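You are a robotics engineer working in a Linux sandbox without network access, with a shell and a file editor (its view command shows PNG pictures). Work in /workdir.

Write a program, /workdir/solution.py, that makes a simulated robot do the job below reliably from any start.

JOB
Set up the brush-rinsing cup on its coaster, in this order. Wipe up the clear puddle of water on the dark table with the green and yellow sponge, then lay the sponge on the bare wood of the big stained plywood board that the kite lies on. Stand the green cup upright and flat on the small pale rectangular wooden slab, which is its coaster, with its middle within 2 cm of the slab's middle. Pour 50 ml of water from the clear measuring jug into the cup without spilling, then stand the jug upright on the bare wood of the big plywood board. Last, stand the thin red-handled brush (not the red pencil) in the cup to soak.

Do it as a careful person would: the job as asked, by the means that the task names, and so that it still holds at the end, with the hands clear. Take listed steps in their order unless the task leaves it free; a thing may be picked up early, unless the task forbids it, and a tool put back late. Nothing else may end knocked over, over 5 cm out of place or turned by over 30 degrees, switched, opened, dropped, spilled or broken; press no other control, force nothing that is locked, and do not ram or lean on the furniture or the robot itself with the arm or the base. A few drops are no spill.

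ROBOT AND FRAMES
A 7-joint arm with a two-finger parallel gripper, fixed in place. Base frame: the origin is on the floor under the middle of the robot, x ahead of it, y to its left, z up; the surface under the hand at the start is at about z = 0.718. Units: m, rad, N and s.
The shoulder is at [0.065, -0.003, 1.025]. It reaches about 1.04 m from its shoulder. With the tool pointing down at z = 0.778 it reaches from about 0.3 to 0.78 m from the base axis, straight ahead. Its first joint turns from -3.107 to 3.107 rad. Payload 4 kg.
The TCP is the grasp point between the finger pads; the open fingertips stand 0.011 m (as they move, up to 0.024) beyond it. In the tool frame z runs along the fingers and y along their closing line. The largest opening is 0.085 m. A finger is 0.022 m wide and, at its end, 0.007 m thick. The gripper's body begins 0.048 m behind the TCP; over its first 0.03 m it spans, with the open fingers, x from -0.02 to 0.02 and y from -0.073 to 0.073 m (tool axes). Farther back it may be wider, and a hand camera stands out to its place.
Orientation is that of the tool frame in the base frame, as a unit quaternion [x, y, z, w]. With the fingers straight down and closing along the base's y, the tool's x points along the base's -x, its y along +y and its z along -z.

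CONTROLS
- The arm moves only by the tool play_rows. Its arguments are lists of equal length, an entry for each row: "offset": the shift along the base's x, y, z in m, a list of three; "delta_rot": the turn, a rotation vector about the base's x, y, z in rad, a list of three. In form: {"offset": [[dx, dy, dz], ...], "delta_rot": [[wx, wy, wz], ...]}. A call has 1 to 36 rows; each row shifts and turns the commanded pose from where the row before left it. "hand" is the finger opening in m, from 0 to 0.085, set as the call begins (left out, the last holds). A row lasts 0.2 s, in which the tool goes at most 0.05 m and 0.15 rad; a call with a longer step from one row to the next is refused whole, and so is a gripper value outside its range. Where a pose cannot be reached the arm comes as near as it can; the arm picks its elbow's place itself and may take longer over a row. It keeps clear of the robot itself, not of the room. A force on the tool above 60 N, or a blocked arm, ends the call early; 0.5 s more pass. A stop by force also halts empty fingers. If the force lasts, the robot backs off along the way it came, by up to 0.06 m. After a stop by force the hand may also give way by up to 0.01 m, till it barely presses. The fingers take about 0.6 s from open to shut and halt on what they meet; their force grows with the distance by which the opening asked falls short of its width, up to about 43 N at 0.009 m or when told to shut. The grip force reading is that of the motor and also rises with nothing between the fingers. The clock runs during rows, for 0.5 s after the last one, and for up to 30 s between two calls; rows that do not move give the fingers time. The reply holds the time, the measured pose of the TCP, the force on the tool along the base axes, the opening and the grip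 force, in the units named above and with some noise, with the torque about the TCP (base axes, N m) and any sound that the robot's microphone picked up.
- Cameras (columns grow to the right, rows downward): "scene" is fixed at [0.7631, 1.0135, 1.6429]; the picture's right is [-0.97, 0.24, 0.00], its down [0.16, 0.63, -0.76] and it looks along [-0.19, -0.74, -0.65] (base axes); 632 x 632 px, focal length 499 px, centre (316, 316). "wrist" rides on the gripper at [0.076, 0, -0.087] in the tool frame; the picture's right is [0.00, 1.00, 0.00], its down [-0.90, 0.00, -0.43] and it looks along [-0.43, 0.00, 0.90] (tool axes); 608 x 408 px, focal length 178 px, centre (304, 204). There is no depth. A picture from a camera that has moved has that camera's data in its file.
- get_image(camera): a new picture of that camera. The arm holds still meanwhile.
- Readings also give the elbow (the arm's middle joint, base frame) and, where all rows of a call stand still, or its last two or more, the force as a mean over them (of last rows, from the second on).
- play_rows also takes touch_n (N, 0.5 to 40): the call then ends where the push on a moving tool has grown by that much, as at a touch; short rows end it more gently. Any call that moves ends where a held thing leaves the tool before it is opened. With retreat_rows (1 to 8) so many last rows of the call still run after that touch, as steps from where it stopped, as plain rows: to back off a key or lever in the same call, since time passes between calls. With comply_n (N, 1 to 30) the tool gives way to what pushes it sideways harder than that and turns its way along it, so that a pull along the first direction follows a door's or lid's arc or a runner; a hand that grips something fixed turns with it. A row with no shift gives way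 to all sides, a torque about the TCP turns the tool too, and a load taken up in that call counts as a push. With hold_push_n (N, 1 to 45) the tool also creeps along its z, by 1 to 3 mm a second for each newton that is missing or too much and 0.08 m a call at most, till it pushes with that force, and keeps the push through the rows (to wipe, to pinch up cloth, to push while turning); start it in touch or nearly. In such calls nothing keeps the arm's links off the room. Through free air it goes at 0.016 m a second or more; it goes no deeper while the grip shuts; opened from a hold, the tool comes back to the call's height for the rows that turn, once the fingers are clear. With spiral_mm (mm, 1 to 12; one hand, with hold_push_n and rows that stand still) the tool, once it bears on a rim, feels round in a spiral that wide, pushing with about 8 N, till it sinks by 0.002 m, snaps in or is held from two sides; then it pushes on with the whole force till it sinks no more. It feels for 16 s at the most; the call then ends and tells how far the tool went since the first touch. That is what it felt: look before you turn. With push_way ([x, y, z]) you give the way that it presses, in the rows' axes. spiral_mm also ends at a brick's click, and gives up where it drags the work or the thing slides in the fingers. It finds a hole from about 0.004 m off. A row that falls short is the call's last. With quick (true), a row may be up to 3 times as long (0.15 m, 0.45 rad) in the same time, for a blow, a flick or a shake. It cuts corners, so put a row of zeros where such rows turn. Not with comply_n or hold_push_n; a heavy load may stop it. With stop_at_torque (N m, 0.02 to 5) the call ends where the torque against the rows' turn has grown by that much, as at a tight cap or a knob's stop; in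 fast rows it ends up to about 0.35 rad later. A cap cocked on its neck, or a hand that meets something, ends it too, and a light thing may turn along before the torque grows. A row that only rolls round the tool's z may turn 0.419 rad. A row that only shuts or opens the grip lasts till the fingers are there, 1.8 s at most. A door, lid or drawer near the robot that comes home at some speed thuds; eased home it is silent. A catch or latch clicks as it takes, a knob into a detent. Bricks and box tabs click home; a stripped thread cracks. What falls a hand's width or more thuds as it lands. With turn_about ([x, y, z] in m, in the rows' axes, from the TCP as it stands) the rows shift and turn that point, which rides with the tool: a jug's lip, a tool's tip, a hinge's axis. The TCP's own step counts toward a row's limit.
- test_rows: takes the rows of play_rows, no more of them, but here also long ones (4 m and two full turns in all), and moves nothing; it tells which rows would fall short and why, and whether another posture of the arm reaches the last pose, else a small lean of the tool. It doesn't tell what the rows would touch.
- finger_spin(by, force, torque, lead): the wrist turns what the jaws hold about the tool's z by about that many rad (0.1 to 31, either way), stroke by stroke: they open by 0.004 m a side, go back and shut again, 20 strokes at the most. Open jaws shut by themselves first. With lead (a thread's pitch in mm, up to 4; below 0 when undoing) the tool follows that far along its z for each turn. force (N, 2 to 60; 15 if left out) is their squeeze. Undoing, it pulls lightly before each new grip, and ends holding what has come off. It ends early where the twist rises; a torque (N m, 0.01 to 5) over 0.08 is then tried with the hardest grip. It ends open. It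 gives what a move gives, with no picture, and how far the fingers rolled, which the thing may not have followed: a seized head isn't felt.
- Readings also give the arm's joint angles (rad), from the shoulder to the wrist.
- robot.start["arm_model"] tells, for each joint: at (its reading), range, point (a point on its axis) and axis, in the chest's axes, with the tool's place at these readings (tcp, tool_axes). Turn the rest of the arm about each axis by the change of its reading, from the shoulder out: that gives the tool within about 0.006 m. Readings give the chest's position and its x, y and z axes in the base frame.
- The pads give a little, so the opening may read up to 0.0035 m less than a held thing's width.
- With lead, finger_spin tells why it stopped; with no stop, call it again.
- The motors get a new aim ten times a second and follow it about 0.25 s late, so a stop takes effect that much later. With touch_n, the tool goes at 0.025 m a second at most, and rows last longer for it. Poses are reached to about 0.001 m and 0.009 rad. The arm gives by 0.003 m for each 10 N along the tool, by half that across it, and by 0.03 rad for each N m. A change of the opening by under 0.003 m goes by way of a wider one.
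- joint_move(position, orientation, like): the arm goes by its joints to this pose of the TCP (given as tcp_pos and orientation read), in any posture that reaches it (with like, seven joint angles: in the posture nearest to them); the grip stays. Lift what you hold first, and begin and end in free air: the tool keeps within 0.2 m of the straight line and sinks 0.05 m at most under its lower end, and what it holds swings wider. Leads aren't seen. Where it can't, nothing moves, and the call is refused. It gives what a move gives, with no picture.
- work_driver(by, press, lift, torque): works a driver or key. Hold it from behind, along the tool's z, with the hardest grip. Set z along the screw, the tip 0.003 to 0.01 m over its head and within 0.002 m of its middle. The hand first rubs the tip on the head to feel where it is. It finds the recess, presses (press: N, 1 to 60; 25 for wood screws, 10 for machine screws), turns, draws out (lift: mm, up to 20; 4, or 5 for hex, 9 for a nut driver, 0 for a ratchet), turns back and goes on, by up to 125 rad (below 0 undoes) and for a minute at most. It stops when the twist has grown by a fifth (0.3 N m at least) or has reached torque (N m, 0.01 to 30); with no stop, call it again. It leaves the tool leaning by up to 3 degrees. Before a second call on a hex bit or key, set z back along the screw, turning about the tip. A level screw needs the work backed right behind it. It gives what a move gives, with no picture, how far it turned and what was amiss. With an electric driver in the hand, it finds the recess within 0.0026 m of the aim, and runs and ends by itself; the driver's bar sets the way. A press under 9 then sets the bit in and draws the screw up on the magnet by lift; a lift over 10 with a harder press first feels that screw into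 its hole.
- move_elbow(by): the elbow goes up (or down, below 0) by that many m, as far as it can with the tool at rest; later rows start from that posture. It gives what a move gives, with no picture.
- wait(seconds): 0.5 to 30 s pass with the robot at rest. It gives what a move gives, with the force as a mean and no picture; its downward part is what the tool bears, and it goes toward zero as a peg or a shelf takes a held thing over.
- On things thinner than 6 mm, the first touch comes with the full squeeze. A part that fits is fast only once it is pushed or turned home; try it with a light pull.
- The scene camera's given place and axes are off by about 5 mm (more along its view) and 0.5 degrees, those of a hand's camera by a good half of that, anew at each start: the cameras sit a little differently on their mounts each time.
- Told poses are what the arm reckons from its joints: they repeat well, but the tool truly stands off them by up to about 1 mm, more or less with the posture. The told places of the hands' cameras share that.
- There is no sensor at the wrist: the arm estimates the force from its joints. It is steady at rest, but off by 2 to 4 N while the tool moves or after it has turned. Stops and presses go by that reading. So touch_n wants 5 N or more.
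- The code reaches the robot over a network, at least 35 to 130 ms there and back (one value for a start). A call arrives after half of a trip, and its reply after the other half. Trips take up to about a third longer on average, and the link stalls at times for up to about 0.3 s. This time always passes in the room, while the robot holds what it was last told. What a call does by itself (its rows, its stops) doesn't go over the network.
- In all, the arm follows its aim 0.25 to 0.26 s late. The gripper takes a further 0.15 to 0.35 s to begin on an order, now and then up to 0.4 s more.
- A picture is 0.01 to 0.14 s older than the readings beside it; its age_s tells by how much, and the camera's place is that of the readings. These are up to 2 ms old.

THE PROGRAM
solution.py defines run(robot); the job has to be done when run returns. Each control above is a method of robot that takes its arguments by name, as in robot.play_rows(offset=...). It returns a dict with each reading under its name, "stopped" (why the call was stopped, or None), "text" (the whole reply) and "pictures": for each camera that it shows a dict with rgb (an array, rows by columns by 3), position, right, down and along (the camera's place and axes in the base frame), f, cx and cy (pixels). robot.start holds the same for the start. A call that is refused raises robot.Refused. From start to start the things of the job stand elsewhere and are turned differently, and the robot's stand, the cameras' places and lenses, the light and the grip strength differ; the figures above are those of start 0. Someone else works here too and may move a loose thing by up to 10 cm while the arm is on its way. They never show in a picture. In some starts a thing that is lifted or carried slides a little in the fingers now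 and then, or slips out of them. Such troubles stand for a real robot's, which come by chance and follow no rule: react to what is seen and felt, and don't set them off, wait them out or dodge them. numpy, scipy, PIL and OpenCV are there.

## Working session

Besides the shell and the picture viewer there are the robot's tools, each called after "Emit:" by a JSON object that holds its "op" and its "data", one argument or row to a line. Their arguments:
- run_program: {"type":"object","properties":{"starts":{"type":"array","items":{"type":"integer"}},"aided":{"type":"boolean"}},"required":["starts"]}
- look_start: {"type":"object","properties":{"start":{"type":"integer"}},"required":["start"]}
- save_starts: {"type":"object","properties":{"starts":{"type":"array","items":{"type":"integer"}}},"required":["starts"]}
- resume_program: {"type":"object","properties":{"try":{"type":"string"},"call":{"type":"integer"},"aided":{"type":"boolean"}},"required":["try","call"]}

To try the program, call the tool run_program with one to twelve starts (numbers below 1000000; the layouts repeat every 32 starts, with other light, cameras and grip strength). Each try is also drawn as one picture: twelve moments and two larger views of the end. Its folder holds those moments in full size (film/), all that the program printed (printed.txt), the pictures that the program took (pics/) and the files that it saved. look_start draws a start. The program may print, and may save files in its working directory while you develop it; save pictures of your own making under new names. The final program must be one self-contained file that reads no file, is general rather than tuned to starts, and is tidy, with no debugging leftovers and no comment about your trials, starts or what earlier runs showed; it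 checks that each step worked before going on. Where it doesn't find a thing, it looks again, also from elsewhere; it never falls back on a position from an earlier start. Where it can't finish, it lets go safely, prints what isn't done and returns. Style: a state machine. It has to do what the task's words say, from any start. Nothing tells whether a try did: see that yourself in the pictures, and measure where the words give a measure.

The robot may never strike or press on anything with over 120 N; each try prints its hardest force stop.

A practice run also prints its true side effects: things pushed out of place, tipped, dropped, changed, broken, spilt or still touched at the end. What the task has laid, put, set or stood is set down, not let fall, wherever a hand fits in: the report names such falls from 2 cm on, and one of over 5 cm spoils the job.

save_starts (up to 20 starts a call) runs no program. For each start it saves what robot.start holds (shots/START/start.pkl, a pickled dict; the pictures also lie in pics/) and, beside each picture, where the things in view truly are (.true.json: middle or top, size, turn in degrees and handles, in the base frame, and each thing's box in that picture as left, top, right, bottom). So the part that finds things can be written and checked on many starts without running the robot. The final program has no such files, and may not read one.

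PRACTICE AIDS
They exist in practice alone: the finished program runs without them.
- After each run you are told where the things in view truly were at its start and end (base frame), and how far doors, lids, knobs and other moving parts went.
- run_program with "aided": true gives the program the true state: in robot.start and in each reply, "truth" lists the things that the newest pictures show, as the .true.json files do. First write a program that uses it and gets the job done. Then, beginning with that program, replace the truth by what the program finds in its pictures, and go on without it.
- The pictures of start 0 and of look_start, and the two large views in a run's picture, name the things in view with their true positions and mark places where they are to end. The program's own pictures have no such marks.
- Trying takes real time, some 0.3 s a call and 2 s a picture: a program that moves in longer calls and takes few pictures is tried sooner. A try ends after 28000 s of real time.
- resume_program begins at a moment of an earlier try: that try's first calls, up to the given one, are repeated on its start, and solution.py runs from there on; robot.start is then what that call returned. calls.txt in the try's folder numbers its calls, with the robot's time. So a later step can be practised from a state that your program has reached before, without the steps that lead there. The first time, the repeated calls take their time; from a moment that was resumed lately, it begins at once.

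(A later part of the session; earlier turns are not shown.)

```bash
cd /workdir/dev; cat parts/40_arm.py parts/50_hand.py
```

```text
# ---------------------------------------------------------------- arm

class Trouble(Exception):
    """A step did not go as it should."""


class Kinematics:
    """The arm's joints, for telling beforehand which ways it can go."""

    MARGIN = 0.10

    def __init__(self, start):
        model = start["arm_model"]
        chest = Pose(start["chest position"], np.transpose(start["chest axes"]))
        self.rest = np.array(model["at"])
        self.low, self.high = np.transpose(model["range"]) + [[self.MARGIN], [-self.MARGIN]]
        self.low[3] += 0.15
        self.points = chest(model["point"])
        self.axes = unit(model["axis"]) @ chest.R.T
        self.crosses = [np.cross(np.eye(3), axis) for axis in self.axes]
        self.tool = chest @ Pose(model["tcp"], np.transpose(model["tool_axes"]))
        self.pivot = at_height(self.points[0], 0)

    def forward(self, joints):
        R, shift, points, axes = np.eye(3), np.zeros(3), [], []
        for point, axis, K, a in zip(self.points, self.axes, self.crosses, joints - self.rest):
            points.append(R @ point + shift)
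            axes.append(R @ axis)
            R = R @ (np.eye(3) + np.sin(a) * K + (1 - np.cos(a)) * K @ K)
            shift = points[-1] - R @ point
        return Pose(shift, R) @ self.tool, np.array(points), np.array(axes)

    def first_guess(self, goal):
        wrist = goal([0, 0, -0.31]) - self.pivot
        joints = np.array([bearing(wrist), 0.6, 0.0, 1.4, 0.0, 1.1, 0.0])
        M = self.forward(joints)[0].R.T @ goal.R
        joints[6] = -np.arctan2(M[1, 0] - M[0, 1], M[0, 0] + M[1, 1])
        return joints

    def solve(self, goal, near=None):
        """Joint angles for a pose, or None where the arm doesn't get there."""
        joints = self.first_guess(goal) if near is None else np.array(near, float)
        for _ in range(25):
            joints = np.clip(joints, self.low, self.high)
            pose, points, axes = self.forward(joints)
            error = np.r_[goal.p - pose.p, 0.3 * turn_between(pose.R, goal.R)]
            if np.linalg.norm(error) < 5e-4:
                return joints
            J = np.vstack([np.cross(axes, pose.p - points).T, 0.3 * axes.T])
            for _ in range(2):
                step = J.T @ np.linalg.solve(J @ J.T + 1e-4 * np.eye(6), error)
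                stuck = np.where(step < 0, joints <= self.low, joints >= self.high)
                if not stuck.any():
                    break
                J[:, stuck] = 0
            joints = joints + step * min(1.0, 0.3 / (np.abs(step).max() + 1e-9))
        return None

    def trace(self, poses, joints=None):
        """The joint angles along a list of poses, or None where one is out of reach."""
        chain = []
        for pose in poses:
            solved = self.solve(pose, joints)
            if solved is None or (chain and np.abs(solved - joints).max() > 1.0):
                return None
            joints = solved
            chain.append(joints)
        return np.array(chain)

    def strain(self, chain):
        """Grows as the joints near their ends or the wrist nears being straight."""
        room = np.minimum(chain - self.low, self.high - chain).min()
        return max(0.0, 0.2 - room) + max(0.0, 0.45 - np.abs(chain[:, 5]).min())

    def polar(self, pose):
        """Bearing, reach, height, yaw against the bearing, and the lean's two parts."""
        offset = pose.p - self.pivot
        axis = np.cross(-UP, pose.R[:, 2])
        lean = axis * np.arccos(np.clip(-pose.R[2, 2], -1, 1)) / max(np.linalg.norm(axis), 1e-9)
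        yaw = bearing((turn(-lean) @ pose.R)[:, 0])
        return np.r_[bearing(offset), np.hypot(*offset[:2]), offset[2],
                     wrap(yaw - bearing(offset)), (turn(-yaw * UP) @ lean)[:2]]

    def swings(self, start, goal):
        """Two lists of poses that lead round the robot's stand, one for each way of the wrist."""
        a, b = self.polar(start), self.polar(goal)
        short = wrap(b[3] - a[3])
        for roll in (short, short - np.copysign(2 * np.pi, short)):
            b[3] = a[3] + roll
            count = int(np.abs((b - a) * [20, 35, 35, 5, 6, 6]).max()) + 2
            yield [Pose(self.pivot + reach * heading(side) + z * UP,
                        turn((side + yaw) * UP) @ turn([*lean, 0]) @ tool_axes(0))
                   for side, reach, z, yaw, *lean in np.linspace(a, b, count)]

    def best_swing(self, start, end, onward, joints):
        """The shorter swing, unless only the other keeps the last joint off its stops; or None."""
        strained = None
        for poses in self.swings(start, end):
            chain = self.trace(poses + [onward], joints)
            if chain is not None:
                if self.low[6] + 0.01 < chain[-1, 6] < self.high[6] - 0.01:
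                    return poses
                strained = strained or poses
        return strained


class Arm:
    """Moves the robot and keeps its newest readings."""

    ROW_TIME, MOST_ROWS = 0.2, 36

    def __init__(self, robot):
        self.robot = robot
        self.reading = robot.start
        self.kinematics = Kinematics(robot.start)
        self.mount, self.gains = np.zeros(6), np.ones(3)
        self.newest = View(robot.start["pictures"]["wrist"], gap=self.gap)
        self.camera = self.pose.inverse() @ self.newest.told

    @property
    def pose(self):
        return Pose(self.reading["tcp_pos"],
                    Rotation.from_quat(self.reading["orientation"]).as_matrix())

    @property
    def joints(self):
        return np.array(self.reading["joint angles"])

    @property
    def gap(self):
        return self.reading["finger_gap"]

    @property
    def touched(self):
        return "changed by as much as was asked" in self.reading["text"]

    def play(self, poses, **options):
        """One call with a row for each pose. Tells whether it ran to its end."""
        steps = list(zip([self.pose] + poses, poses))
        self.reading = self.robot.play_rows(
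            offset=[(b.p - a.p).tolist() for a, b in steps],
            delta_rot=[turn_between(a.R, b.R).tolist() for a, b in steps], **options)
        DBG_READING(self, options)
        return not self.reading["stopped"]

    def follow(self, poses, speed=0.2, spin=0.6, **options):
        """Goes through the poses, easing in and out. Tells whether it got through unstopped."""
        way = [self.pose] + list(poses)
        lengths = np.array([a.gap_to(b) for a, b in zip(way, way[1:])])
        clock = np.r_[0, np.cumsum((lengths / [speed, spin]).max(1) / self.ROW_TIME + 1e-6)]
        ramp = 0 if options.keys() & {"touch_n", "hold_push_n"} else 3
        calls = int(np.ceil(clock[-1] / (self.MOST_ROWS - ramp)))
        rows = np.arange(int(np.ceil(clock[-1] / calls)) + ramp)
        paces = np.minimum(np.minimum(rows, rows[::-1]), ramp) + 1.0
        for call in range(calls):
            times = clock[-1] * (call + np.cumsum(paces) / paces.sum()) / calls
            places = np.interp(times, clock, np.arange(len(way)))
            legs = np.minimum(places.astype(int), len(way) - 2)
            if not self.play([way[i].toward(way[i + 1], s - i) for i, s in zip(legs, places)],
                             **options):
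                return False
        return True

    def move(self, poses, **options):
        """Like follow, for ways that should be free."""
        if not self.follow(poses, **options):
            raise Trouble("the arm was stopped: " + self.reading["stopped"])
        distance, angle = self.pose.gap_to(poses[-1])
        if distance > 0.008 or angle > 0.06:
            raise Trouble("the arm fell short of its aim")

    def take_posture(self, goal, joints):
        self.reading = self.robot.joint_move(
            position=goal.p.tolist(), orientation=Rotation.from_matrix(goal.R).as_quat().tolist(),
            like=joints.tolist())
        DBG_READING(self, "posture")
        if self.reading["stopped"]:
            raise Trouble("the arm was stopped: " + self.reading["stopped"])

    def grip(self, opening):
        self.play([self.pose], hand=float(opening))

    def wait(self, seconds):
        self.reading = self.robot.wait(seconds=seconds)
        DBG_READING(self, "wait")

    def look(self):
        picture = self.robot.get_image(camera="wrist")["pictures"]["wrist"]
        DBG_PIC(self)
        self.newest = View(picture, self.mount, self.gains, self.gap)
        return self.newest

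    def pose_in(self, view):
        """Where the tool was when this picture was taken."""
        return view.told @ self.camera.inverse()

    def foresee(self, pose):
        """A view that tells what the camera would cover with the tool at this pose."""
        view = copy.copy(self.newest)
        view.pose = pose @ self.camera
        return view


# ---------------------------------------------------------------- hand

def hand_spheres(gap):
    """Spheres round the fingers, gripper, camera and wrist: x, y, z in the tool, and radius."""
    tip = np.interp(gap, [0.02, 0.06, WIDEST], [0.024, 0.019, 0.011])
    half = np.array([[x, gap / 2 + 0.0035, tip - back, 0.006]
                     for x in (-0.006, 0.006) for back in (0.005, 0.015, 0.026)]
                    + [[0, gap / 2 + 0.012, tip - 0.045, 0.018], [0, gap / 3 + 0.025, -0.062, 0.024],
                       [0.055, 0.028, -0.15, 0.028]])
    middle = [[0, 0, -0.095, 0.04], [-0.04, 0, -0.085, 0.026], [0.083, 0, -0.1, 0.024],
              [0, 0, -0.15, 0.05], [0, 0, -0.2, 0.05], [0, 0, -0.25, 0.05], [0, 0, -0.31, 0.06]]
    return np.vstack([half, half * [1, -1, 1, 1], middle])


class Hand:
    """Moves the gripper, and what it holds, between the things on the table."""

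    OVER_ALL = TABLE_Z + 0.21
    POSTURE_HEIGHT = TABLE_Z + 0.28

    def __init__(self, arm, things):
        self.arm, self.kinematics, self.things = arm, arm.kinematics, things
        self.held, self.hold, self.taken_at, self.gaps = None, None, None, None
        self.stand = vessel_surface(0.09, 0.09, 0.4) + self.kinematics.pivot + TABLE_Z * UP

    def others(self, *spared):
        return [thing for thing in self.things
                if thing.pose is not None and thing is not self.held and thing not in spared]

    def obstacles(self, *spared):
        return cKDTree(np.vstack([self.stand] + [t.pose(t.surface) for t in self.others(*spared)]))

    def spheres(self, gap, load=None, hold=None):
        if load is None:
            return hand_spheres(gap)
        points = hold(load.surface[::3])
        return np.vstack([hand_spheres(gap), np.c_[points, np.full(len(points), 0.005)]])

    @staticmethod
    def room(poses, spheres, obstacles):
        """For each pose: how near the spheres come to an obstacle, up to 0.04 m."""
        distance = obstacles.query([pose(spheres[:, :3]) for pose in poses],
                                   distance_upper_bound=0.1)[0]
        return np.minimum((distance - spheres[:, 3]).min(1), 0.04)

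    def outward(self, p):
        return bearing(at_height(p, 0) - self.kinematics.pivot)

    def way_to(self, goal, least_z):
        """Poses that lead up, round and down to the goal, no higher than needed; or None."""
        start = self.arm.pose
        spheres, obstacles = self.spheres(self.arm.gap, self.held, self.hold), self.obstacles()
        for z in np.arange(least_z, TABLE_Z + 0.42, 0.025):
            ends = [pose.raised_to(max(z, pose.p[2])) for pose in (start, goal)]
            poses = self.kinematics.best_swing(*ends, goal, self.arm.joints)
            if poses:
                room = self.room(poses, spheres, obstacles)
                if room.min() > min(0.025, room[0] - 0.003, room[-1] - 0.003):
                    return poses + [goal]
        return None

    def go(self, goal, least_z):
        way = self.way_to(goal, least_z)
        if way is None:
            raise Trouble("there is no free way for the hand")
        self.arm.move(way, **self.pace)

    @property
    def pace(self):
        if isinstance(self.held, (Cup, Jug)):
            return {"speed": 0.09, "spin": 0.35}
        return {"speed": 0.14 if self.held else 0.22, "spin": 0.7}

    def travel(self, goal):
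        """Takes the empty hand over everything to a high pose, and the arm to an easy posture."""
        joints = self.kinematics.solve(goal)
        if joints is None:
            raise Trouble("a place above the table is out of reach")
        way = self.way_to(goal, self.OVER_ALL)
        if way:
            self.arm.follow(way, **self.pace)
        if np.abs(self.arm.joints - joints).max() > 0.35 or self.arm.pose.gap_to(goal)[0] > 0.01:
            if self.arm.pose.p[2] < self.OVER_ALL + 0.015:
                self.rise()
            self.arm.take_posture(goal, joints)

    def rise(self):
        here = self.arm.pose
        for inward in (0, 0.06, 0.12, 0.18, -0.06):
            goal = here.raised_to(self.POSTURE_HEIGHT).shifted(-inward * heading(self.outward(here.p)))
            way = self.way_to(goal, here.p[2] + 0.06)
            if way:
                return self.arm.move(way, **self.pace)
        raise Trouble("there is no free way up")

    def look_down_on(self, spot, roll=0.0, higher=0.0):
        """A picture of a spot from above, with the empty hand."""
        z, outward = self.POSTURE_HEIGHT + higher, self.outward(spot)
        for nearer, twist, lean in itertools.product((0, 0.1, 0.2), (0, 1.6, -1.6, 2.4),
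                                                     (0.1, 0.3, -0.1, 0.5, -0.3, -0.5)):
            R = tool_axes(outward + roll + twist, lean)
            aim = at_height(spot, TABLE_Z + 0.04) - 0.065 * R[:, 0] - nearer * heading(outward)
            goal = Pose(aim + R[:, 2] * (z - aim[2]) / R[2, 2], R)
            if apart(goal.p, self.kinematics.pivot) > 0.24 and self.kinematics.solve(goal) is not None:
                self.travel(goal)
                return self.arm.look()
        raise Trouble("a place to look from is out of reach")

    def unblocked(self, view, *spared, tool=None):
        """The view without the parts that things hide, the held one included."""
        bodies = [thing.body() for thing in self.others(*spared)]
        bodies += [t.pose(t.HANDLE * [1.06, 2, 1]) for t in self.others(*spared) if isinstance(t, Jug)]
        if self.held:
            bodies.append(((tool or self.arm.pose_in(view)) @ self.hold)(self.held.shape))
        return view.without(*bodies)

    def look_at(self, points, R, least_z, spared=(), unlike=None):
        """Goes the least way that gives a clear sight of these points, and takes a picture."""
        here, middle = self.arm.pose.p, np.mean(points, 0)
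        forward = unit(np.cross(UP, R[:, 1]))
        places = [at_height(middle, z) - ahead * forward + aside * R[:, 1]
                  for z in least_z + np.arange(0, 0.2, 0.03) for ahead in np.arange(-0.09, 0.25, 0.03)
                  for aside in (0, 0.06, -0.06, 0.12, -0.12, 0.18, -0.18)]
        for p in sorted(places, key=lambda p: np.linalg.norm(p - here) + apart(p, middle) + 2 * p[2]):
            pose = Pose(p, R)
            view = self.arm.foresee(pose)
            if unlike is not None and apart(view.pose.p, unlike.pose.p) < 0.08:
                continue
            if (view.covers(points) > 0.95 and self.is_roomy(pose)
                    and self.unblocked(view, *spared, tool=pose).covers(points) > 0.9):
                way = self.way_to(pose, least_z)
                if way:
                    self.arm.move(way, **self.pace)
                    return self.arm.look()
        raise Trouble("there is no clear sight")

    def is_roomy(self, pose):
        spheres = self.spheres(self.arm.gap, self.held, self.hold)
        return self.room([pose], spheres, self.obstacles())[0] > 0.025

    def easiest(self, options, spheres, *spared, dearest=np.inf):
        """Of (cost, poses) pairs, the poses with the most room and the least strain; or None."""
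        obstacles, best = self.obstacles(*spared), (dearest, None)
        for cost, poses in sorted(options, key=lambda option: option[0]):
            room = self.room(poses, spheres, obstacles).min()
            cost += 40 * max(0.0, 0.025 - room)
            if room > 0.001 and cost < best[0]:
                chain = self.kinematics.trace(poses)
                if chain is not None and cost + 2 * self.kinematics.strain(chain) < best[0]:
                    best = (cost + 2 * self.kinematics.strain(chain), poses)
        DBG("easiest", round(best[0], 2)) if best[1] else None
        return best[1]

    def approach(self, ready, opening):
        """Brings the empty hand to the pose from which it takes a thing."""
        if abs(self.arm.gap - opening) > 0.003:
            self.arm.grip(opening)
        near = apart(ready.p, self.arm.pose.p) < 0.02 and self.arm.pose.gap_to(ready)[1] < 0.2
        least_z = ready.p[2] if near else self.OVER_ALL
        if self.way_to(ready, least_z) is None:
            self.travel(ready.raised_to(self.POSTURE_HEIGHT))
        self.go(ready, least_z)

    def shut_on(self, thing, opening, gaps):
        """Grips a thing; gaps are the least and the most opening that show that it is held."""
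        self.arm.grip(opening)
        self.gaps = gaps
        if not self.feels_load():
            raise Trouble(f"the fingers missed the {thing.name}")
        self.held, self.taken_at = thing, thing.pose
        self.hold = self.arm.pose.inverse() @ thing.pose

    def feels_load(self):
        return self.gaps[0] <= self.arm.gap <= self.gaps[1] and self.arm.reading["finger_force"] > 1.5

    def lift(self, by):
        self.arm.move([self.arm.pose.shifted(by * UP)], speed=0.06)

    def check_hold(self, view=None):
        """Sees that the thing is still in the fingers, and how it sits there."""
        view = view or self.arm.look()
        tool = self.arm.pose_in(view)
        pose = self.held.in_hand(view, tool, tool @ self.hold)
        if pose is None:
            raise Trouble(f"the {self.held.name} is not to be seen in the fingers")
        self.hold = tool.inverse() @ pose

    def carrying(self, pose):
        """The tool's pose that has the held thing at this pose."""
        return pose @ self.hold.inverse()

    def touch_down(self, goal, leeway=0.012):
        """Lowers the hand until it bears on something. Returns how far above the goal that was."""
        heights = []
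        for _ in range(3):
            if self.arm.follow([goal.shifted(-leeway * UP)], speed=0.018, touch_n=6):
                raise Trouble("nothing was felt under the hand")
            if not self.arm.touched:
                raise Trouble("the arm was stopped: " + self.arm.reading["stopped"])
            height = self.arm.pose.p[2] - goal.p[2]
            DBG("touch", round(height, 4))
            if height < 0.003 or any(abs(height - h) < 0.002 for h in heights):
                break
            heights.append(height)
            self.arm.play([self.arm.pose.shifted(0.008 * UP)])
        return height

    def let_go(self, opening, back):
        """Opens the fingers and draws the hand back along them."""
        if self.held:
            self.held.pose = self.arm.pose @ self.hold
        self.held = None
        self.arm.grip(opening)
        self.arm.move([self.arm.pose @ Pose([0, 0, -back])], speed=0.07)
```

```bash
cd /workdir/dev; sed -n 1,400p parts/60_job.py
```

```text
# ---------------------------------------------------------------- plans

SPONGE_GRIPS = [(abs(lean) + 2 * abs(cant),
                 Pose([0, 0, Sponge.HEIGHT + 0.001], tool_axes(yaw, lean) @ turn([cant, 0, 0])))
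                for yaw in (0, np.pi) for lean in (0, 0.2, -0.2, 0.4, -0.4)
                for cant in (0, 0.15, -0.15)]
HANDLE_GRIPS = [(0, Pose([-0.087, 0, 0.133], tool_axes(0, 0.75)))]
RIM_GRIPS = [standing([0, 0], 0, place) @ Pose([0.0578, 0, 0.135], turn([0, 0.06, 0]))
             @ Pose([0, 0, 0], tool_axes(side, lean))
             for lean in (0, 0.35, -0.35) for side in (np.pi / 2, -np.pi / 2)
             for place in np.radians([-135, -100, -65, 65, 100, 135])]
SOAKING_GRIPS = [(5 * abs(back - 0.13) + 0.5 * (0.45 - lean),
                  Pose([-back, 0, -0.003], tool_axes(0, lean)) @ Pose(-PAD_CORNER))
                 for back in (0.115, 0.13, 0.145) for lean in (0.45, 0.25, 0.05)]
SHIFTING_GRIPS = [(5 * abs(back - 0.11) + abs(lean),
                   Pose([-back, 0, -0.003], tool_axes(yaw, lean))
                   @ Pose(-PAD_CORNER * [np.sign(lean), 1, 1]))
                  for back in np.arange(0.05, 0.165, 0.015) for yaw in (0, np.pi)
                  for lean in (0, 0.25, -0.25, 0.5, -0.5)]
STAND_OFF = Pose([0, 0, -0.075])
ALL_ROUND = np.radians(np.arange(-180, 180, 10))


def plan_grasp(hand, thing, grips, opening, pose=None, dearest=np.inf):
    """Of (cost, grip) pairs, the tool's pose for the one that suits best; or None."""
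    options = []
    for cost, grip in grips:
        grasp = (pose or thing.pose) @ grip
        ready = grasp @ STAND_OFF
        descent = [ready.raised_to(z) for z in np.arange(hand.OVER_ALL, ready.p[2], -0.06)]
        options.append((cost + 0.03 * hand.arm.pose.gap_to(grasp)[1],
                        [grasp, grasp.shifted(0.04 * UP), grasp.shifted(0.1 * UP), ready, *descent]))
    poses = hand.easiest(options, hand.spheres(opening), thing, dearest=dearest)
    return poses and poses[0]


def plan_setting(hand, spot, z, yaws):
    """The tool's pose that has the held thing upright at a spot, turned as suits best."""
    options = []
    for yaw in yaws:
        goal = hand.carrying(standing(spot, z, yaw))
        options.append((0.1 * hand.arm.pose.gap_to(goal)[1],
                        [goal.shifted(0.1 * UP), goal.shifted(0.04 * UP), goal, goal @ STAND_OFF]))
    poses = hand.easiest(options, hand.spheres(WIDEST))
    if poses is None:
        raise Trouble(f"the hand can't set the {hand.held.name} down there")
    return poses[2]


def free_places(hand, ground, thing, yaws, near=None):
    """Poses on the bare table with room for a thing, the nearest first."""
    obstacles, middle = hand.obstacles(thing), thing.shape.mean(0)
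    near = thing.middle() if near is None else near
    for shift in sorted(patch(*[np.arange(-0.24, 0.25, 0.04)] * 2, 0), key=np.linalg.norm):
        for yaw in yaws:
            pose = standing(near + shift - turn(yaw * UP) @ middle,
                            TABLE_Z - thing.shape[:, 2].min(), yaw)
            points = pose(thing.surface)
            if (ground.grid.read(ground.table, points).min() > 0.5
                    and obstacles.query(points)[0].min() > 0.02):
                yield pose


def plan_jug_turn(hand, ground, jug):
    """A grip on the rim, and the poses through which the jug goes till its handle is at hand."""
    def passage(target, swing):
        start = jug.pose.shifted(0.035 * UP)
        there = Pose(target.p + 0.035 * UP, start.R)
        slide = np.linspace(0, 1, int(apart(start.p, there.p) / 0.03) + 2)
        return ([start.toward(there, share) for share in slide]
                + [there @ Pose([0, 0, 0], turn(angle * UP))
                   for angle in np.linspace(0, swing, int(abs(swing) / 0.25) + 2)])

    pivot, outward = hand.kinematics.pivot, hand.outward(jug.pose.p)
    handy = pivot + np.clip(apart(jug.pose.p, pivot), 0.5, 0.62) * heading(outward)
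    yaws = sorted(outward + np.array([-0.7, 0, 0.7]), key=lambda yaw: abs(wrap(yaw - jug.pose.yaw)))
    for dearest in (0.5, 1.5):
        for target in itertools.islice(free_places(hand, ground, jug, yaws, handy), 30):
            if not plan_grasp(hand, jug, HANDLE_GRIPS, 0.05, target, dearest=0.4):
                continue
            short = wrap(target.yaw - jug.pose.yaw)
            for swing in (short, short - np.copysign(2 * np.pi, short)):
                way = passage(target, swing)
                if hand.obstacles(jug).query([pose(jug.surface) for pose in way[1:]])[0].min() < 0.01:
                    continue
                options = [(0.2 * abs(grip.R[2, 0]),
                            [jug.pose @ grip @ STAND_OFF] + [p @ grip for p in [jug.pose, *way, target]]
                            + [target @ grip @ STAND_OFF]) for grip in RIM_GRIPS]
                poses = hand.easiest(options, hand.spheres(0.035), jug, dearest=dearest)
                if poses:
                    return jug.pose.inverse() @ poses[1], way + [target]
    raise Trouble("there is no way to bring the jug's handle round")


def plan_strokes(hand, slab, wet, margin):
    """Tool poses that lead the held sponge over these wet places, past the things round them."""
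    sponge, obstacles = hand.held, hand.obstacles(slab)
    grid = Grid(wet.min(0) - 0.045, wet.max(0) + 0.045, 0.004)
    centres = grid.points(TABLE_Z).reshape(-1, 3)
    outline = rectangle(Sponge.LENGTH, Sponge.WIDTH, 0)
    wet = wet[::len(wet) // 300 + 1]
    best = (-np.inf, None)
    for yaw in ALL_ROUND:
        flat = standing([0, 0], 0, yaw)
        tool = hand.carrying(flat)
        joints = hand.kinematics.solve(tool.shifted(centres.mean(0)))
        if joints is None:
            continue
        spheres = hand.spheres(hand.arm.gap, sponge, hand.hold)
        free = centres[slab.distance(centres[:, None] + flat(outline)).min(1) > margin]
        distance = obstacles.query(free[:, None] + tool(spheres[:, :3]), distance_upper_bound=0.07)[0]
        free = free[(distance - spheres[:, 3]).min(1) > 0.003]
        if len(free):
            local = np.abs((wet - free[:, None, :2]) @ flat.R[:2, :2])
            depth = np.minimum(([Sponge.LENGTH / 2, Sponge.WIDTH / 2] - local).min(-1), 0.012)
            merit = (100 * depth.max(0).mean() + 20 * depth.max(0).min()
                     - 0.02 * hand.arm.pose.gap_to(tool)[1] - 0.3 * hand.kinematics.strain(joints[None]))
            best = max(best, (merit, (tool, free, depth)), key=lambda entry: entry[0])
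    if best[1] is None:
        raise Trouble("the sponge can't get at the water")
    tool, free, depth = best[1]
    DBG("strokes", round(best[0], 2), round(np.degrees(tool.yaw)), depth.max(0).min().round(4))
    return [tool.shifted(p) for p in round_trip(free, depth >= depth.max(0) - 0.002, wet.mean(0))]


def round_trip(places, covers, middle):
    """A tour through neighbouring places, from the middle out and back, that covers all."""
    stops, left = [], np.ones(covers.shape[1], bool)
    while left.any():
        stops.append(np.argmax(covers[:, left].sum(1) - np.hypot(*(places[:, :2] - middle).T)))
        left &= ~covers[stops[-1]]
    tree, home = cKDTree(places), places[stops[0]]
    ring = sorted(stops[1:], key=lambda stop: bearing(places[stop] - home))
    links, tour = tree.sparse_distance_matrix(tree, 0.0095).tocsr(), stops[:1]
    for stop in [*ring, *ring[:1], *tree.query(home + circle(0.008, 0, 4))[1], stops[0]]:
        onward = csgraph.dijkstra(links, indices=stop, return_predecessors=True)[1]
        while onward[tour[-1]] >= 0:
            tour.append(onward[tour[-1]])
    return places[tour]


class Pouring:
    """The jug's poses round the cup: it faces one way, and waits on one side between pours."""

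    WAITING, READY = np.radians([45, 56])
    TILTS = np.radians([0, 20, 40, 55, 70, 90])
    LIP_HEIGHTS = [0.16, 0.155, 0.085, 0.045, 0.018, 0.012]

    def __init__(self, hand, cup):
        self.hand, self.cup = hand, cup
        options, choices = [], {}
        for self.yaw, self.side in itertools.product(ALL_ROUND, (1, -1)):
            poses = ([self.beside(tilt) for tilt in (0, 0.4, self.WAITING)]
                     + [self.over(tilt) for tilt in np.radians([45, 60, 72, 84])])
            options.append((0.05 * hand.arm.pose.gap_to(poses[0])[1]
                            + 0.2 * apart(hand.arm.pose.p, poses[0].p), poses))
            choices[id(poses)] = self.yaw, self.side
        poses = hand.easiest(options, hand.spheres(hand.arm.gap, hand.held, hand.hold), cup)
        if poses is None:
            raise Trouble("the arm can't tip the jug over the cup")
        self.yaw, self.side = choices[id(poses)]
        DBG("pouring", np.degrees(self.yaw), self.side)

    def over(self, tilt):
        R = turn(self.yaw * UP) @ turn([0, tilt, 0])
        height = Cup.HEIGHT + np.interp(tilt, self.TILTS, self.LIP_HEIGHTS)
        lip = self.cup.pose.p + height * UP - 0.012 * heading(self.yaw)
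        return self.hand.carrying(Pose(lip - R @ Jug.LIP, R))

    def beside(self, tilt):
        return self.over(tilt).shifted(turn(self.yaw * UP) @ [0.04, 0.17 * self.side, 0])

    def sweep(self, start, end):
        return [self.over(tilt) for tilt in np.linspace(start, end, 7)[1:]]


# ---------------------------------------------------------------- the job

class State(enum.Enum):
    SURVEY = "look the table over"
    TAKE_SPONGE = "take the sponge"
    WIPE = "wipe up the puddle"
    LAY_SPONGE = "lay the sponge on the board"
    TAKE_CUP = "take the cup"
    STAND_CUP = "stand the cup on its coaster"
    TAKE_JUG = "take the jug"
    TURN_JUG = "bring the jug's handle round"
    POUR = "pour 50 ml into the cup"
    STAND_JUG = "stand the jug on the board"
    TAKE_BRUSH = "take the brush"
    SHIFT_BRUSH = "lay the brush where it is at hand"
    SOAK_BRUSH = "stand the brush in the cup"
    INSPECT = "look the work over"
    PUT_BACK = "put down what the hand holds"
    RECOVER = "get clear"
    GIVE_UP = "let go safely"
    END = "end"


class Job:
    """The state machine. Each state is a method of that name, which returns the next state."""

    DOSE, FIRST_TILT, ML_PER_RAD = 50.0, np.radians(68), np.degrees(14.0)
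    MOST_VISITS = 6
    LOOKOUTS = [(0.36, 0.50, 0.4, 0.2), (0.33, 0.22, 0.0, 0.15), (0.33, -0.10, 0.0, 0.15),
                (0.50, 0.40, 0.6, 0.3), (0.57, 0.12, 0.0, 0.3)]

    def __init__(self, robot):
        self.arm = Arm(robot)
        self.slab, self.jug, self.brush = Slab(), Jug(), Brush()
        self.cup, self.sponge = Cup(self.slab), Sponge(self.slab)
        self.things = [self.slab, self.cup, self.jug, self.sponge, self.brush]
        self.hand, self.ground = Hand(self.arm, self.things), Ground()
        self.steps = {State.WIPE: (self.sponge, State.TAKE_SPONGE),
                      State.LAY_SPONGE: (self.sponge, State.TAKE_SPONGE),
                      State.STAND_CUP: (self.cup, State.TAKE_CUP),
                      State.POUR: (self.jug, State.TAKE_JUG),
                      State.STAND_JUG: (self.jug, State.TAKE_JUG),
                      State.SOAK_BRUSH: (self.brush, State.TAKE_BRUSH)}
        self.done, self.visits = set(), collections.Counter()
        self.puddle, self.passes = None, 0
        self.first_content, self.last_tilt = None, None

    def run(self):
        state = State.SURVEY
        while state is not State.END:
            self.visits[state] += 1
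            if self.visits[state] > self.MOST_VISITS:
                state = State.GIVE_UP
            DBG("==", state.name, self.arm.reading["t"])
            try:
                state = getattr(self, state.name.lower())()
            except (Trouble, self.arm.robot.Refused) as trouble:
                print(f"Could not {state.value}: {trouble}")
                state = State.END if state is State.GIVE_UP else State.RECOVER
        undone = [step.value for step in self.steps if step not in self.done]
        print("Not done: " + "; ".join(undone) if undone else "The job is done.")

    def next_state(self):
        if self.puddle is None:
            return State.SURVEY
        for step, (thing, taking) in self.steps.items():
            if step not in self.done:
                if self.hand.held is thing:
                    return step
                return State.PUT_BACK if self.hand.held else taking
        return State.INSPECT

    def finish(self, step, holds=True):
        """Notes whether a step's result holds, and goes on with the first one that doesn't."""
        (self.done.add if holds else self.done.discard)(step)
        return self.next_state()

    # ------------------------------------------------------------ looking

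    def search(self, thing, views, **options):
        spared = [self.slab, self.brush] if thing is self.slab else self.things
        return thing.search([self.hand.unblocked(view, *spared) for view in views], **options)

    def sight(self, thing, *views, anywhere=False):
        """Notes where these views show a thing. Tells whether they do."""
        pose = self.search(thing, views, anywhere=anywhere)
        thing.pose = pose or thing.pose
        return pose is not None

    def notice_moves(self, view):
        """Follows the things that someone has moved, as far as this view shows them well."""
        for thing in self.hand.others():
            if view.covers(thing.body()) > 0.3:
                pose = self.search(thing, [view], least_agreement=0.7)
                if pose and view.covers(pose(thing.shape)) > 0.9 and apart(pose.p, thing.pose.p) > 0.015:
                    print(f"The {thing.name} is no longer where it was.")
                    thing.pose = pose

    def lookouts(self):
        """Pictures from all over the table, from other places each time round."""
        wander = self.visits[State.RECOVER]
        for x, y, yaw, lean in self.LOOKOUTS:
            shift = 0.03 * min(wander, 1) * heading(2.4 * wander)
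            self.hand.travel(Pose([x, y, TABLE_Z + 0.32] + shift,
                                  tool_axes(yaw + 0.3 * np.sin(2 * wander), lean)))
            yield self.arm.look()

    def locate(self, thing):
        """Finds a thing anew: from above its last place, from higher up, then from all over."""
        def views():
            if thing.pose is not None:
                for roll, higher in (0, 0), (0.9, 0.08), (-0.9, 0.08):
                    yield self.hand.look_down_on(thing.middle(), roll, higher), False
            for view in self.lookouts():
                yield view, True

        expected = thing.pose
        for view, anywhere in views():
            self.notice_moves(view)
            if self.sight(thing, view, anywhere=anywhere):
                if not anywhere and apart(thing.pose.p, expected.p) < 0.04:
                    return view
                view = self.hand.look_down_on(thing.middle())
                if self.sight(thing, view):
                    return view
        raise Trouble(f"the {thing.name} is not to be found")

    def survey(self):
        self.arm.gains = np.ones(3)
        views = list(self.lookouts())
        self.arm.gains = colour_gains(views)
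        for view in views:
            view.rgb *= self.arm.gains.astype(np.float32)
        for thing in self.slab, self.cup:
            if not any(self.sight(thing, view) for view in views):
                raise Trouble(f"the {thing.name} is not to be found")
        between = (self.slab.pose.p + self.cup.pose.p) / 2
        close_views = [self.hand.look_down_on(between, roll, -0.045) for roll in (-2.0, -0.5, 1.2)]
        self.arm.mount = fit_mount(views + close_views, [self.slab, self.cup])
        for thing in self.things:
            if not self.sight(thing, *views, *close_views) and thing is not self.brush:
                self.locate(thing)
        for view in views:
            self.ground.map_board(self.hand.unblocked(view))
        self.ground.board_spot([])
        views += close_views
        clear_views = [self.hand.unblocked(view) for view in views]
        puddles = find_water(clear_views, Grid(AREA_LOW, AREA_HIGH, 0.002), 0.0018)
        if not puddles:
            raise Trouble("the puddle is not to be found")
        self.puddle = puddles[0]
        DBG("puddle", len(self.puddle), self.puddle.mean(0))
        self.ground.map_table(views, clear_views, self.puddle)
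        return self.next_state()

    # ------------------------------------------------------------ taking and setting down

    def close_in(self, thing, grips, opening):
        """Brings the open fingers before a thing, and starts over if it is moved meanwhile.

        Returns the tool's pose for the grip.
        """
        def plan():
            grasp = plan_grasp(self.hand, thing, grips, opening)
            if grasp is None:
                raise Trouble(f"the hand can't get at the {thing.name}")
            return grasp

        grasp, confirmed = plan(), False
        for _ in range(4):
            self.hand.approach(grasp @ STAND_OFF, opening)
            in_sight = self.sight(thing, self.arm.look()) or confirmed
            if not in_sight:
                self.locate(thing)
            planned, grasp = grasp, plan()
            distance, angle = planned.gap_to(grasp)
            confirmed = distance < 0.012 and angle < 0.2
            if in_sight and confirmed:
                self.arm.move([grasp @ Pose([0, 0, -0.045])], speed=0.08)
                return grasp
        raise Trouble(f"the {thing.name} does not stay in one place")

    def enclose(self, grasp):
        if not self.arm.follow([grasp], speed=0.025, touch_n=8):
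            self.arm.move([self.arm.pose @ STAND_OFF], speed=0.06)
            raise Trouble("the fingers met something")

    def set_down(self, goal, opening, tolerance=0.02):
        """Lowers the held thing until it rests, and lets go if that is where it should rest."""
        if self.hand.touch_down(goal) > tolerance:
            self.hand.lift(0.04)
            raise Trouble(f"the {self.hand.held.name} came to bear too high up")
        self.arm.play([self.arm.pose.shifted(0.001 * UP)])
        self.hand.let_go(opening, 0.075)

    def put_back(self):
        hand, thing, place = self.hand, self.hand.held, self.hand.taken_at
        if hand.obstacles(self.slab).query(place(thing.surface))[0].min() < 0.005:
            place = next(free_places(hand, self.ground, thing, [place.yaw]), place)
        for _ in range(2):
            above = hand.carrying(place).shifted(0.07 * UP)
            hand.go(above, above.p[2])
            with contextlib.suppress(Trouble):
                hand.check_hold()
        hand.touch_down(hand.carrying(place), leeway=0.03)
        hand.let_go(min(self.arm.gap + 0.03, WIDEST), 0.075)
        for thing in self.slab, self.cup:
            self.locate(thing)
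        return self.next_state()

    def recover(self):
        hand = self.hand
        self.arm.wait(0.5)
        if hand.held and hand.feels_load():
            return State.PUT_BACK
        if hand.held:
            print(f"The {hand.held.name} has left the fingers.")
        if hand.held or self.arm.pose.p[2] < Hand.OVER_ALL:
            hand.let_go(min(self.arm.gap + 0.025, WIDEST), 0.04)
        return self.next_state()

    def give_up(self):
        if self.hand.held and self.hand.feels_load():
```

```bash
cd /workdir/dev; sed -n 400,700p parts/60_job.py
```

```text
        if self.hand.held and self.hand.feels_load():
            self.put_back()
        self.hand.let_go(min(self.arm.gap + 0.025, WIDEST), 0.04)
        self.hand.rise()
        return State.END

    # ------------------------------------------------------------ sponge

    def take_sponge(self):
        self.locate(self.sponge)
        self.enclose(self.close_in(self.sponge, SPONGE_GRIPS, WIDEST))
        self.hand.shut_on(self.sponge, 0.74 * Sponge.WIDTH, (0.65 * Sponge.WIDTH, Sponge.WIDTH))
        self.hand.lift(0.035)
        self.hand.check_hold()
        return self.next_state()

    def water_left(self):
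        """The places of the puddle that two new pictures show wet, and their area."""
        hand, middle = self.hand, self.puddle.mean(0)
        points = np.c_[self.puddle, np.full(len(self.puddle), TABLE_Z)][::10]
        views = []
        for _ in range(2):
            views.append(hand.look_at(points, self.arm.pose.R, self.skimming_height(),
                                      [self.slab], views[0] if views else None))
            hand.check_hold(views[-1])
            self.notice_moves(views[-1])
        grid = Grid.around(middle, 0.12, 0.001)
        patches = find_water([hand.unblocked(view) for view in views], grid, 1e-5)
        near = [p for p in patches if cKDTree(self.puddle).query(p.mean(0))[0] < 0.035]
        DBG("water", [(len(p), p.mean(0).round(3).tolist()) for p in near])
        wet = np.vstack(near + [np.empty((0, 2))])
        return wet, len(wet) * grid.step ** 2

    def skimming_height(self):
        """The tool's height that has the held thing a little above the table."""
        return self.hand.carrying(standing([0, 0], TABLE_Z + 0.035)).p[2]

    def wipe(self):
        wet, area = self.water_left()
        if self.passes and area < (0.4e-4 if self.passes < 4 else 3e-4):
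            return self.finish(State.WIPE)
        if not self.passes:
            wet = np.vstack([wet, self.puddle])
        strokes = plan_strokes(self.hand, self.slab, wet, 0.001 - 0.002 * min(self.passes, 3))
        self.hand.go(strokes[0].shifted(0.025 * UP), self.skimming_height())
        height = self.hand.touch_down(strokes[0])
        self.arm.wait(1.5)
        self.arm.move([pose.shifted(height * UP) for pose in strokes], speed=0.025)
        self.passes += 1
        self.hand.lift(0.035)
        return State.WIPE

    def lay_sponge(self):
        hand, ground, sponge = self.hand, self.ground, self.sponge

        def choose():
            taken = [(thing.middle(), 0.09) for thing in hand.others()]
            if State.STAND_JUG not in self.done:
                taken.append((ground.board_spot([]), 0.1))
            spot = ground.board_spot(taken)
            return spot, plan_setting(hand, spot, BOARD_Z, ALL_ROUND)

        spot, goal = choose()
        view = hand.look_at(circle(0.055, 0) + at_height(spot, BOARD_Z), goal.R,
                            self.skimming_height() + 0.01)
        hand.check_hold(view)
        ground.map_board(hand.unblocked(view))
        spot, goal = choose()
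        hand.go(goal.shifted(0.025 * UP), self.skimming_height() + 0.01)
        self.set_down(goal, WIDEST)
        self.locate(sponge)
        return self.finish(State.LAY_SPONGE, ground.is_on_board(sponge))

    # ------------------------------------------------------------ cup

    def take_cup(self):
        self.locate(self.slab)
        self.locate(self.cup)
        sideways = wrap(2 * bearing(self.cup.pose.p - self.slab.pose.p) - np.pi) / 2
        grips = [(0.1 * abs(wrap(yaw - sideways)), Pose([0, 0, Cup.HEIGHT - 0.018], tool_axes(yaw)))
                 for yaw in ALL_ROUND]
        self.enclose(self.close_in(self.cup, grips, WIDEST))
        self.hand.shut_on(self.cup, 0.069, (0.072, 0.082))
        self.hand.lift(0.03)
        self.hand.check_hold()
        return self.next_state()

    def stand_cup(self):
        hand, slab = self.hand, self.slab
        top = slab.pose(rectangle(0.9 * Slab.LENGTH, 0.9 * Slab.WIDTH, Slab.HEIGHT))
        goal = plan_setting(hand, slab.pose.p, TABLE_Z + Slab.HEIGHT, ALL_ROUND)
        hand.go(goal.shifted(0.022 * UP), self.skimming_height())
        view = self.arm.look()
        hand.check_hold(view)
        if not slab.looks_right([hand.unblocked(view, slab)], slab.pose):
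            wider = top + 0.6 * (top - top.mean(0))
            if not self.sight(slab, hand.look_at(wider, goal.R, self.skimming_height(), self.things)):
                raise Trouble("the slab is not where it was")
            if apart(slab.pose.p, top.mean(0)) > 0.005:
                return State.STAND_CUP
            hand.go(goal.shifted(0.022 * UP), self.skimming_height())
        self.set_down(goal, WIDEST)
        return self.finish(State.STAND_CUP, self.cup_is_centred(self.locate(self.cup), 0.012))

    def cup_is_centred(self, view, within=0.018):
        self.sight(self.slab, view)
        DBG("cup off centre", apart(self.cup.pose.p, self.slab.pose.p))
        return apart(self.cup.pose.p, self.slab.pose.p) < within

    # ------------------------------------------------------------ jug

    def take_jug(self):
        self.locate(self.jug)
        if not plan_grasp(self.hand, self.jug, HANDLE_GRIPS, 0.05, dearest=0.75):
            return State.TURN_JUG
        self.enclose(self.close_in(self.jug, HANDLE_GRIPS, 0.05))
        self.hand.shut_on(self.jug, 0.0, (0.016, 0.027))
        self.hand.lift(0.03)
        self.hand.check_hold()
        return self.next_state()

    def turn_jug(self):
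        hand, planned_for = self.hand, self.jug.pose
        grip, way = plan_jug_turn(hand, self.ground, self.jug)
        grasp = self.close_in(self.jug, [(0, grip)], 0.035)
        if apart(self.jug.pose.p, planned_for.p) > 0.012:
            self.arm.move([grasp @ STAND_OFF])
            return State.TAKE_JUG
        self.enclose(grasp)
        hand.shut_on(self.jug, 0.0, (-0.002, 0.009))
        hand.lift(0.035)
        self.arm.move([hand.carrying(pose) for pose in way[1:-1]], speed=0.09, spin=0.5)
        self.set_down(hand.carrying(way[-1]), 0.035)
        return State.TAKE_JUG

    def pour(self):
        hand, arm, cup = self.hand, self.arm, self.cup
        pouring = Pouring(hand, cup)
        hand.go(pouring.beside(0), pouring.beside(0).p[2])
        for tilt in np.radians(25), Pouring.WAITING:
            hand.check_hold()
            arm.move([pouring.beside(tilt)], speed=0.08, spin=0.25)
        for _ in range(12):
            arm.wait(1.0)
            view = arm.look()
            hand.check_hold(view)
            if not self.sight(cup, view):
                raise Trouble("the cup is not where it was")
            if not self.cup_is_centred(view):
                return self.finish(State.STAND_CUP, False)
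            content = cup.content(view)
            if self.last_tilt is None:
                self.first_content = content
            missing = self.DOSE - (content - self.first_content)
            DBG("CONTENT", round(content, 1), "missing", round(missing, 1), "after", self.last_tilt and np.degrees(self.last_tilt).round(2))
            if missing < 3:
                print(f"Poured {self.DOSE - missing:.0f} ml.")
                arm.move([pouring.beside(0)], speed=0.08, spin=0.25)
                hand.check_hold()
                return self.finish(State.POUR)
            self.pour_once(pouring, self.FIRST_TILT if self.last_tilt is None
                           else self.last_tilt + min(missing, 30) / self.ML_PER_RAD)
            arm.move([pouring.over(Pouring.WAITING), pouring.beside(Pouring.WAITING)],
                     speed=0.08, spin=0.2)
        raise Trouble("the water in the cup does not rise as it should")

    def pour_once(self, pouring, tilt):
        """Tips the jug this far over the cup, unless either has shifted on the way there."""
        hand, arm, ready = self.hand, self.arm, Pouring.READY
        arm.move([pouring.beside(Pouring.WAITING), pouring.over(Pouring.WAITING)]
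                 + pouring.sweep(Pouring.WAITING, ready), speed=0.07, spin=0.15)
        view = arm.look()
        hand.check_hold(view)
        seen, agreement = self.cup.fit([view], self.cup.pose)
        DBG("cup under the lip", round(agreement, 2), (seen.p - self.cup.pose.p).round(4))
        if (agreement < 0.3 or apart(seen.p, self.cup.pose.p) > 0.008
                or arm.pose.gap_to(pouring.over(ready))[1] > 0.08):
            return
        self.last_tilt = min(tilt, np.radians(84))
        try:
            arm.move(pouring.sweep(ready, self.last_tilt), speed=0.04, spin=0.06)
            arm.wait(3.0)
        finally:
            reached = (arm.pose @ hand.hold).tilt
            arm.move(pouring.sweep(reached, ready), speed=0.05, spin=0.12)
        arm.wait(1.0)

    def stand_jug(self):
        hand, jug = self.hand, self.jug

        def choose():
            return self.ground.board_spot([(thing.middle(), 0.07) for thing in hand.others()])

        spot = choose()
        goal = plan_setting(hand, spot, BOARD_Z, hand.outward(spot) + np.linspace(-0.6, 0.6, 7))
        hand.go(goal.shifted(0.075 * UP), goal.p[2] + 0.11)
        self.notice_moves(self.arm.look())
        if apart(choose(), spot) > 0.015:
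            return State.STAND_JUG
        self.set_down(goal, 0.05, tolerance=0.012)
        self.locate(jug)
        return self.finish(State.STAND_JUG, self.ground.is_on_board(jug))

    # ------------------------------------------------------------ brush

    def pinch_brush(self, grips):
        grasp = self.close_in(self.brush, grips, 0.024)
        self.arm.move([grasp.shifted(0.02 * UP)], speed=0.08)
        self.hand.touch_down(grasp)
        self.arm.play([self.arm.pose.shifted(0.0012 * UP)])
        self.hand.shut_on(self.brush, 0.0, (0.003, 0.011))
        self.hand.lift(0.03)

    def take_brush(self):
        if not self.cup_is_centred(self.locate(self.cup)):
            return self.finish(State.STAND_CUP, False)
        self.locate(self.brush)
        if not plan_grasp(self.hand, self.brush, SOAKING_GRIPS, 0.024, dearest=1.0):
            return State.SHIFT_BRUSH
        self.pinch_brush(SOAKING_GRIPS)
        self.hand.check_hold()
        return self.next_state()

    def shift_brush(self):
        hand, brush = self.hand, self.brush
        self.pinch_brush(SHIFTING_GRIPS)
        yaws = brush.pose.yaw + np.radians([0, 45, -45, 90, -90, 135, -135, 180])
        for place in free_places(hand, self.ground, brush, yaws):
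            goal = hand.carrying(place)
            if (plan_grasp(hand, brush, SOAKING_GRIPS, 0.024, place, dearest=0.6)
                    and hand.easiest([(0, [goal @ STAND_OFF, goal])], hand.spheres(0.024), dearest=1.0)
                    and hand.way_to(goal.shifted(0.025 * UP), self.arm.pose.p[2])):
                hand.go(goal.shifted(0.025 * UP), self.arm.pose.p[2])
                self.set_down(goal, 0.024)
                return State.TAKE_BRUSH
        raise Trouble("no place on the table is free for the brush")

    def soak_brush(self):
        hand, cup = self.hand, self.cup

        def inside(yaw):
            """The tool's pose with the brush leaning in the cup much as it will rest there."""
            tip = cup.pose.p + 0.015 * heading(yaw) + (Cup.FLOOR + 0.004) * UP
            return hand.carrying(Pose(tip, turn(yaw * UP) @ turn([0, np.radians(63), 0])))

        clear = (Cup.HEIGHT + 0.025) * UP
        options = [(0.05 * self.arm.pose.gap_to(goal)[1], [goal.shifted(clear), goal, goal @ STAND_OFF])
                   for goal in map(inside, ALL_ROUND)]
        poses = hand.easiest(options, hand.spheres(0.03), cup)
        if poses is None:
            raise Trouble("the hand can't get to the cup")
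        yaw = (poses[1] @ hand.hold).yaw
        hand.go(poses[0], self.arm.pose.p[2])
        view = self.arm.look()
        hand.check_hold(view)
        if not cup.seems_unmoved(hand.unblocked(view, *self.things)):
            raise Trouble("the cup is not where it was")
        goal = inside(yaw)
        self.arm.move([goal.shifted(clear)], speed=0.05)
        if not self.arm.follow([goal], speed=0.025, touch_n=8) and self.arm.pose.p[2] > goal.p[2] + 0.015:
            hand.lift(0.1)
            raise Trouble("the brush met something on its way in")
        self.arm.grip(0.012)
        hand.let_go(0.03, 0.075)
        return self.finish(State.SOAK_BRUSH)

    def inspect(self):
        hand, cup = self.hand, self.cup
        views = [hand.look_down_on(cup.pose.p + 0.07 * side * heading(hand.outward(cup.pose.p) + 1.57))
                 for side in (1, -1)]
        if not self.sight(cup, *views):
            views = [self.locate(cup)]
        self.finish(State.STAND_CUP, self.cup_is_centred(views[0]))
        self.finish(State.SOAK_BRUSH, self.brush.stands_in(cup, views))
        for step, thing in (State.STAND_JUG, self.jug), (State.LAY_SPONGE, self.sponge):
            self.locate(thing)
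            self.finish(step, self.ground.is_on_board(thing))
        state = self.next_state()
        return State.END if state is State.INSPECT else state


def run(robot):
    Job(robot).run()
```

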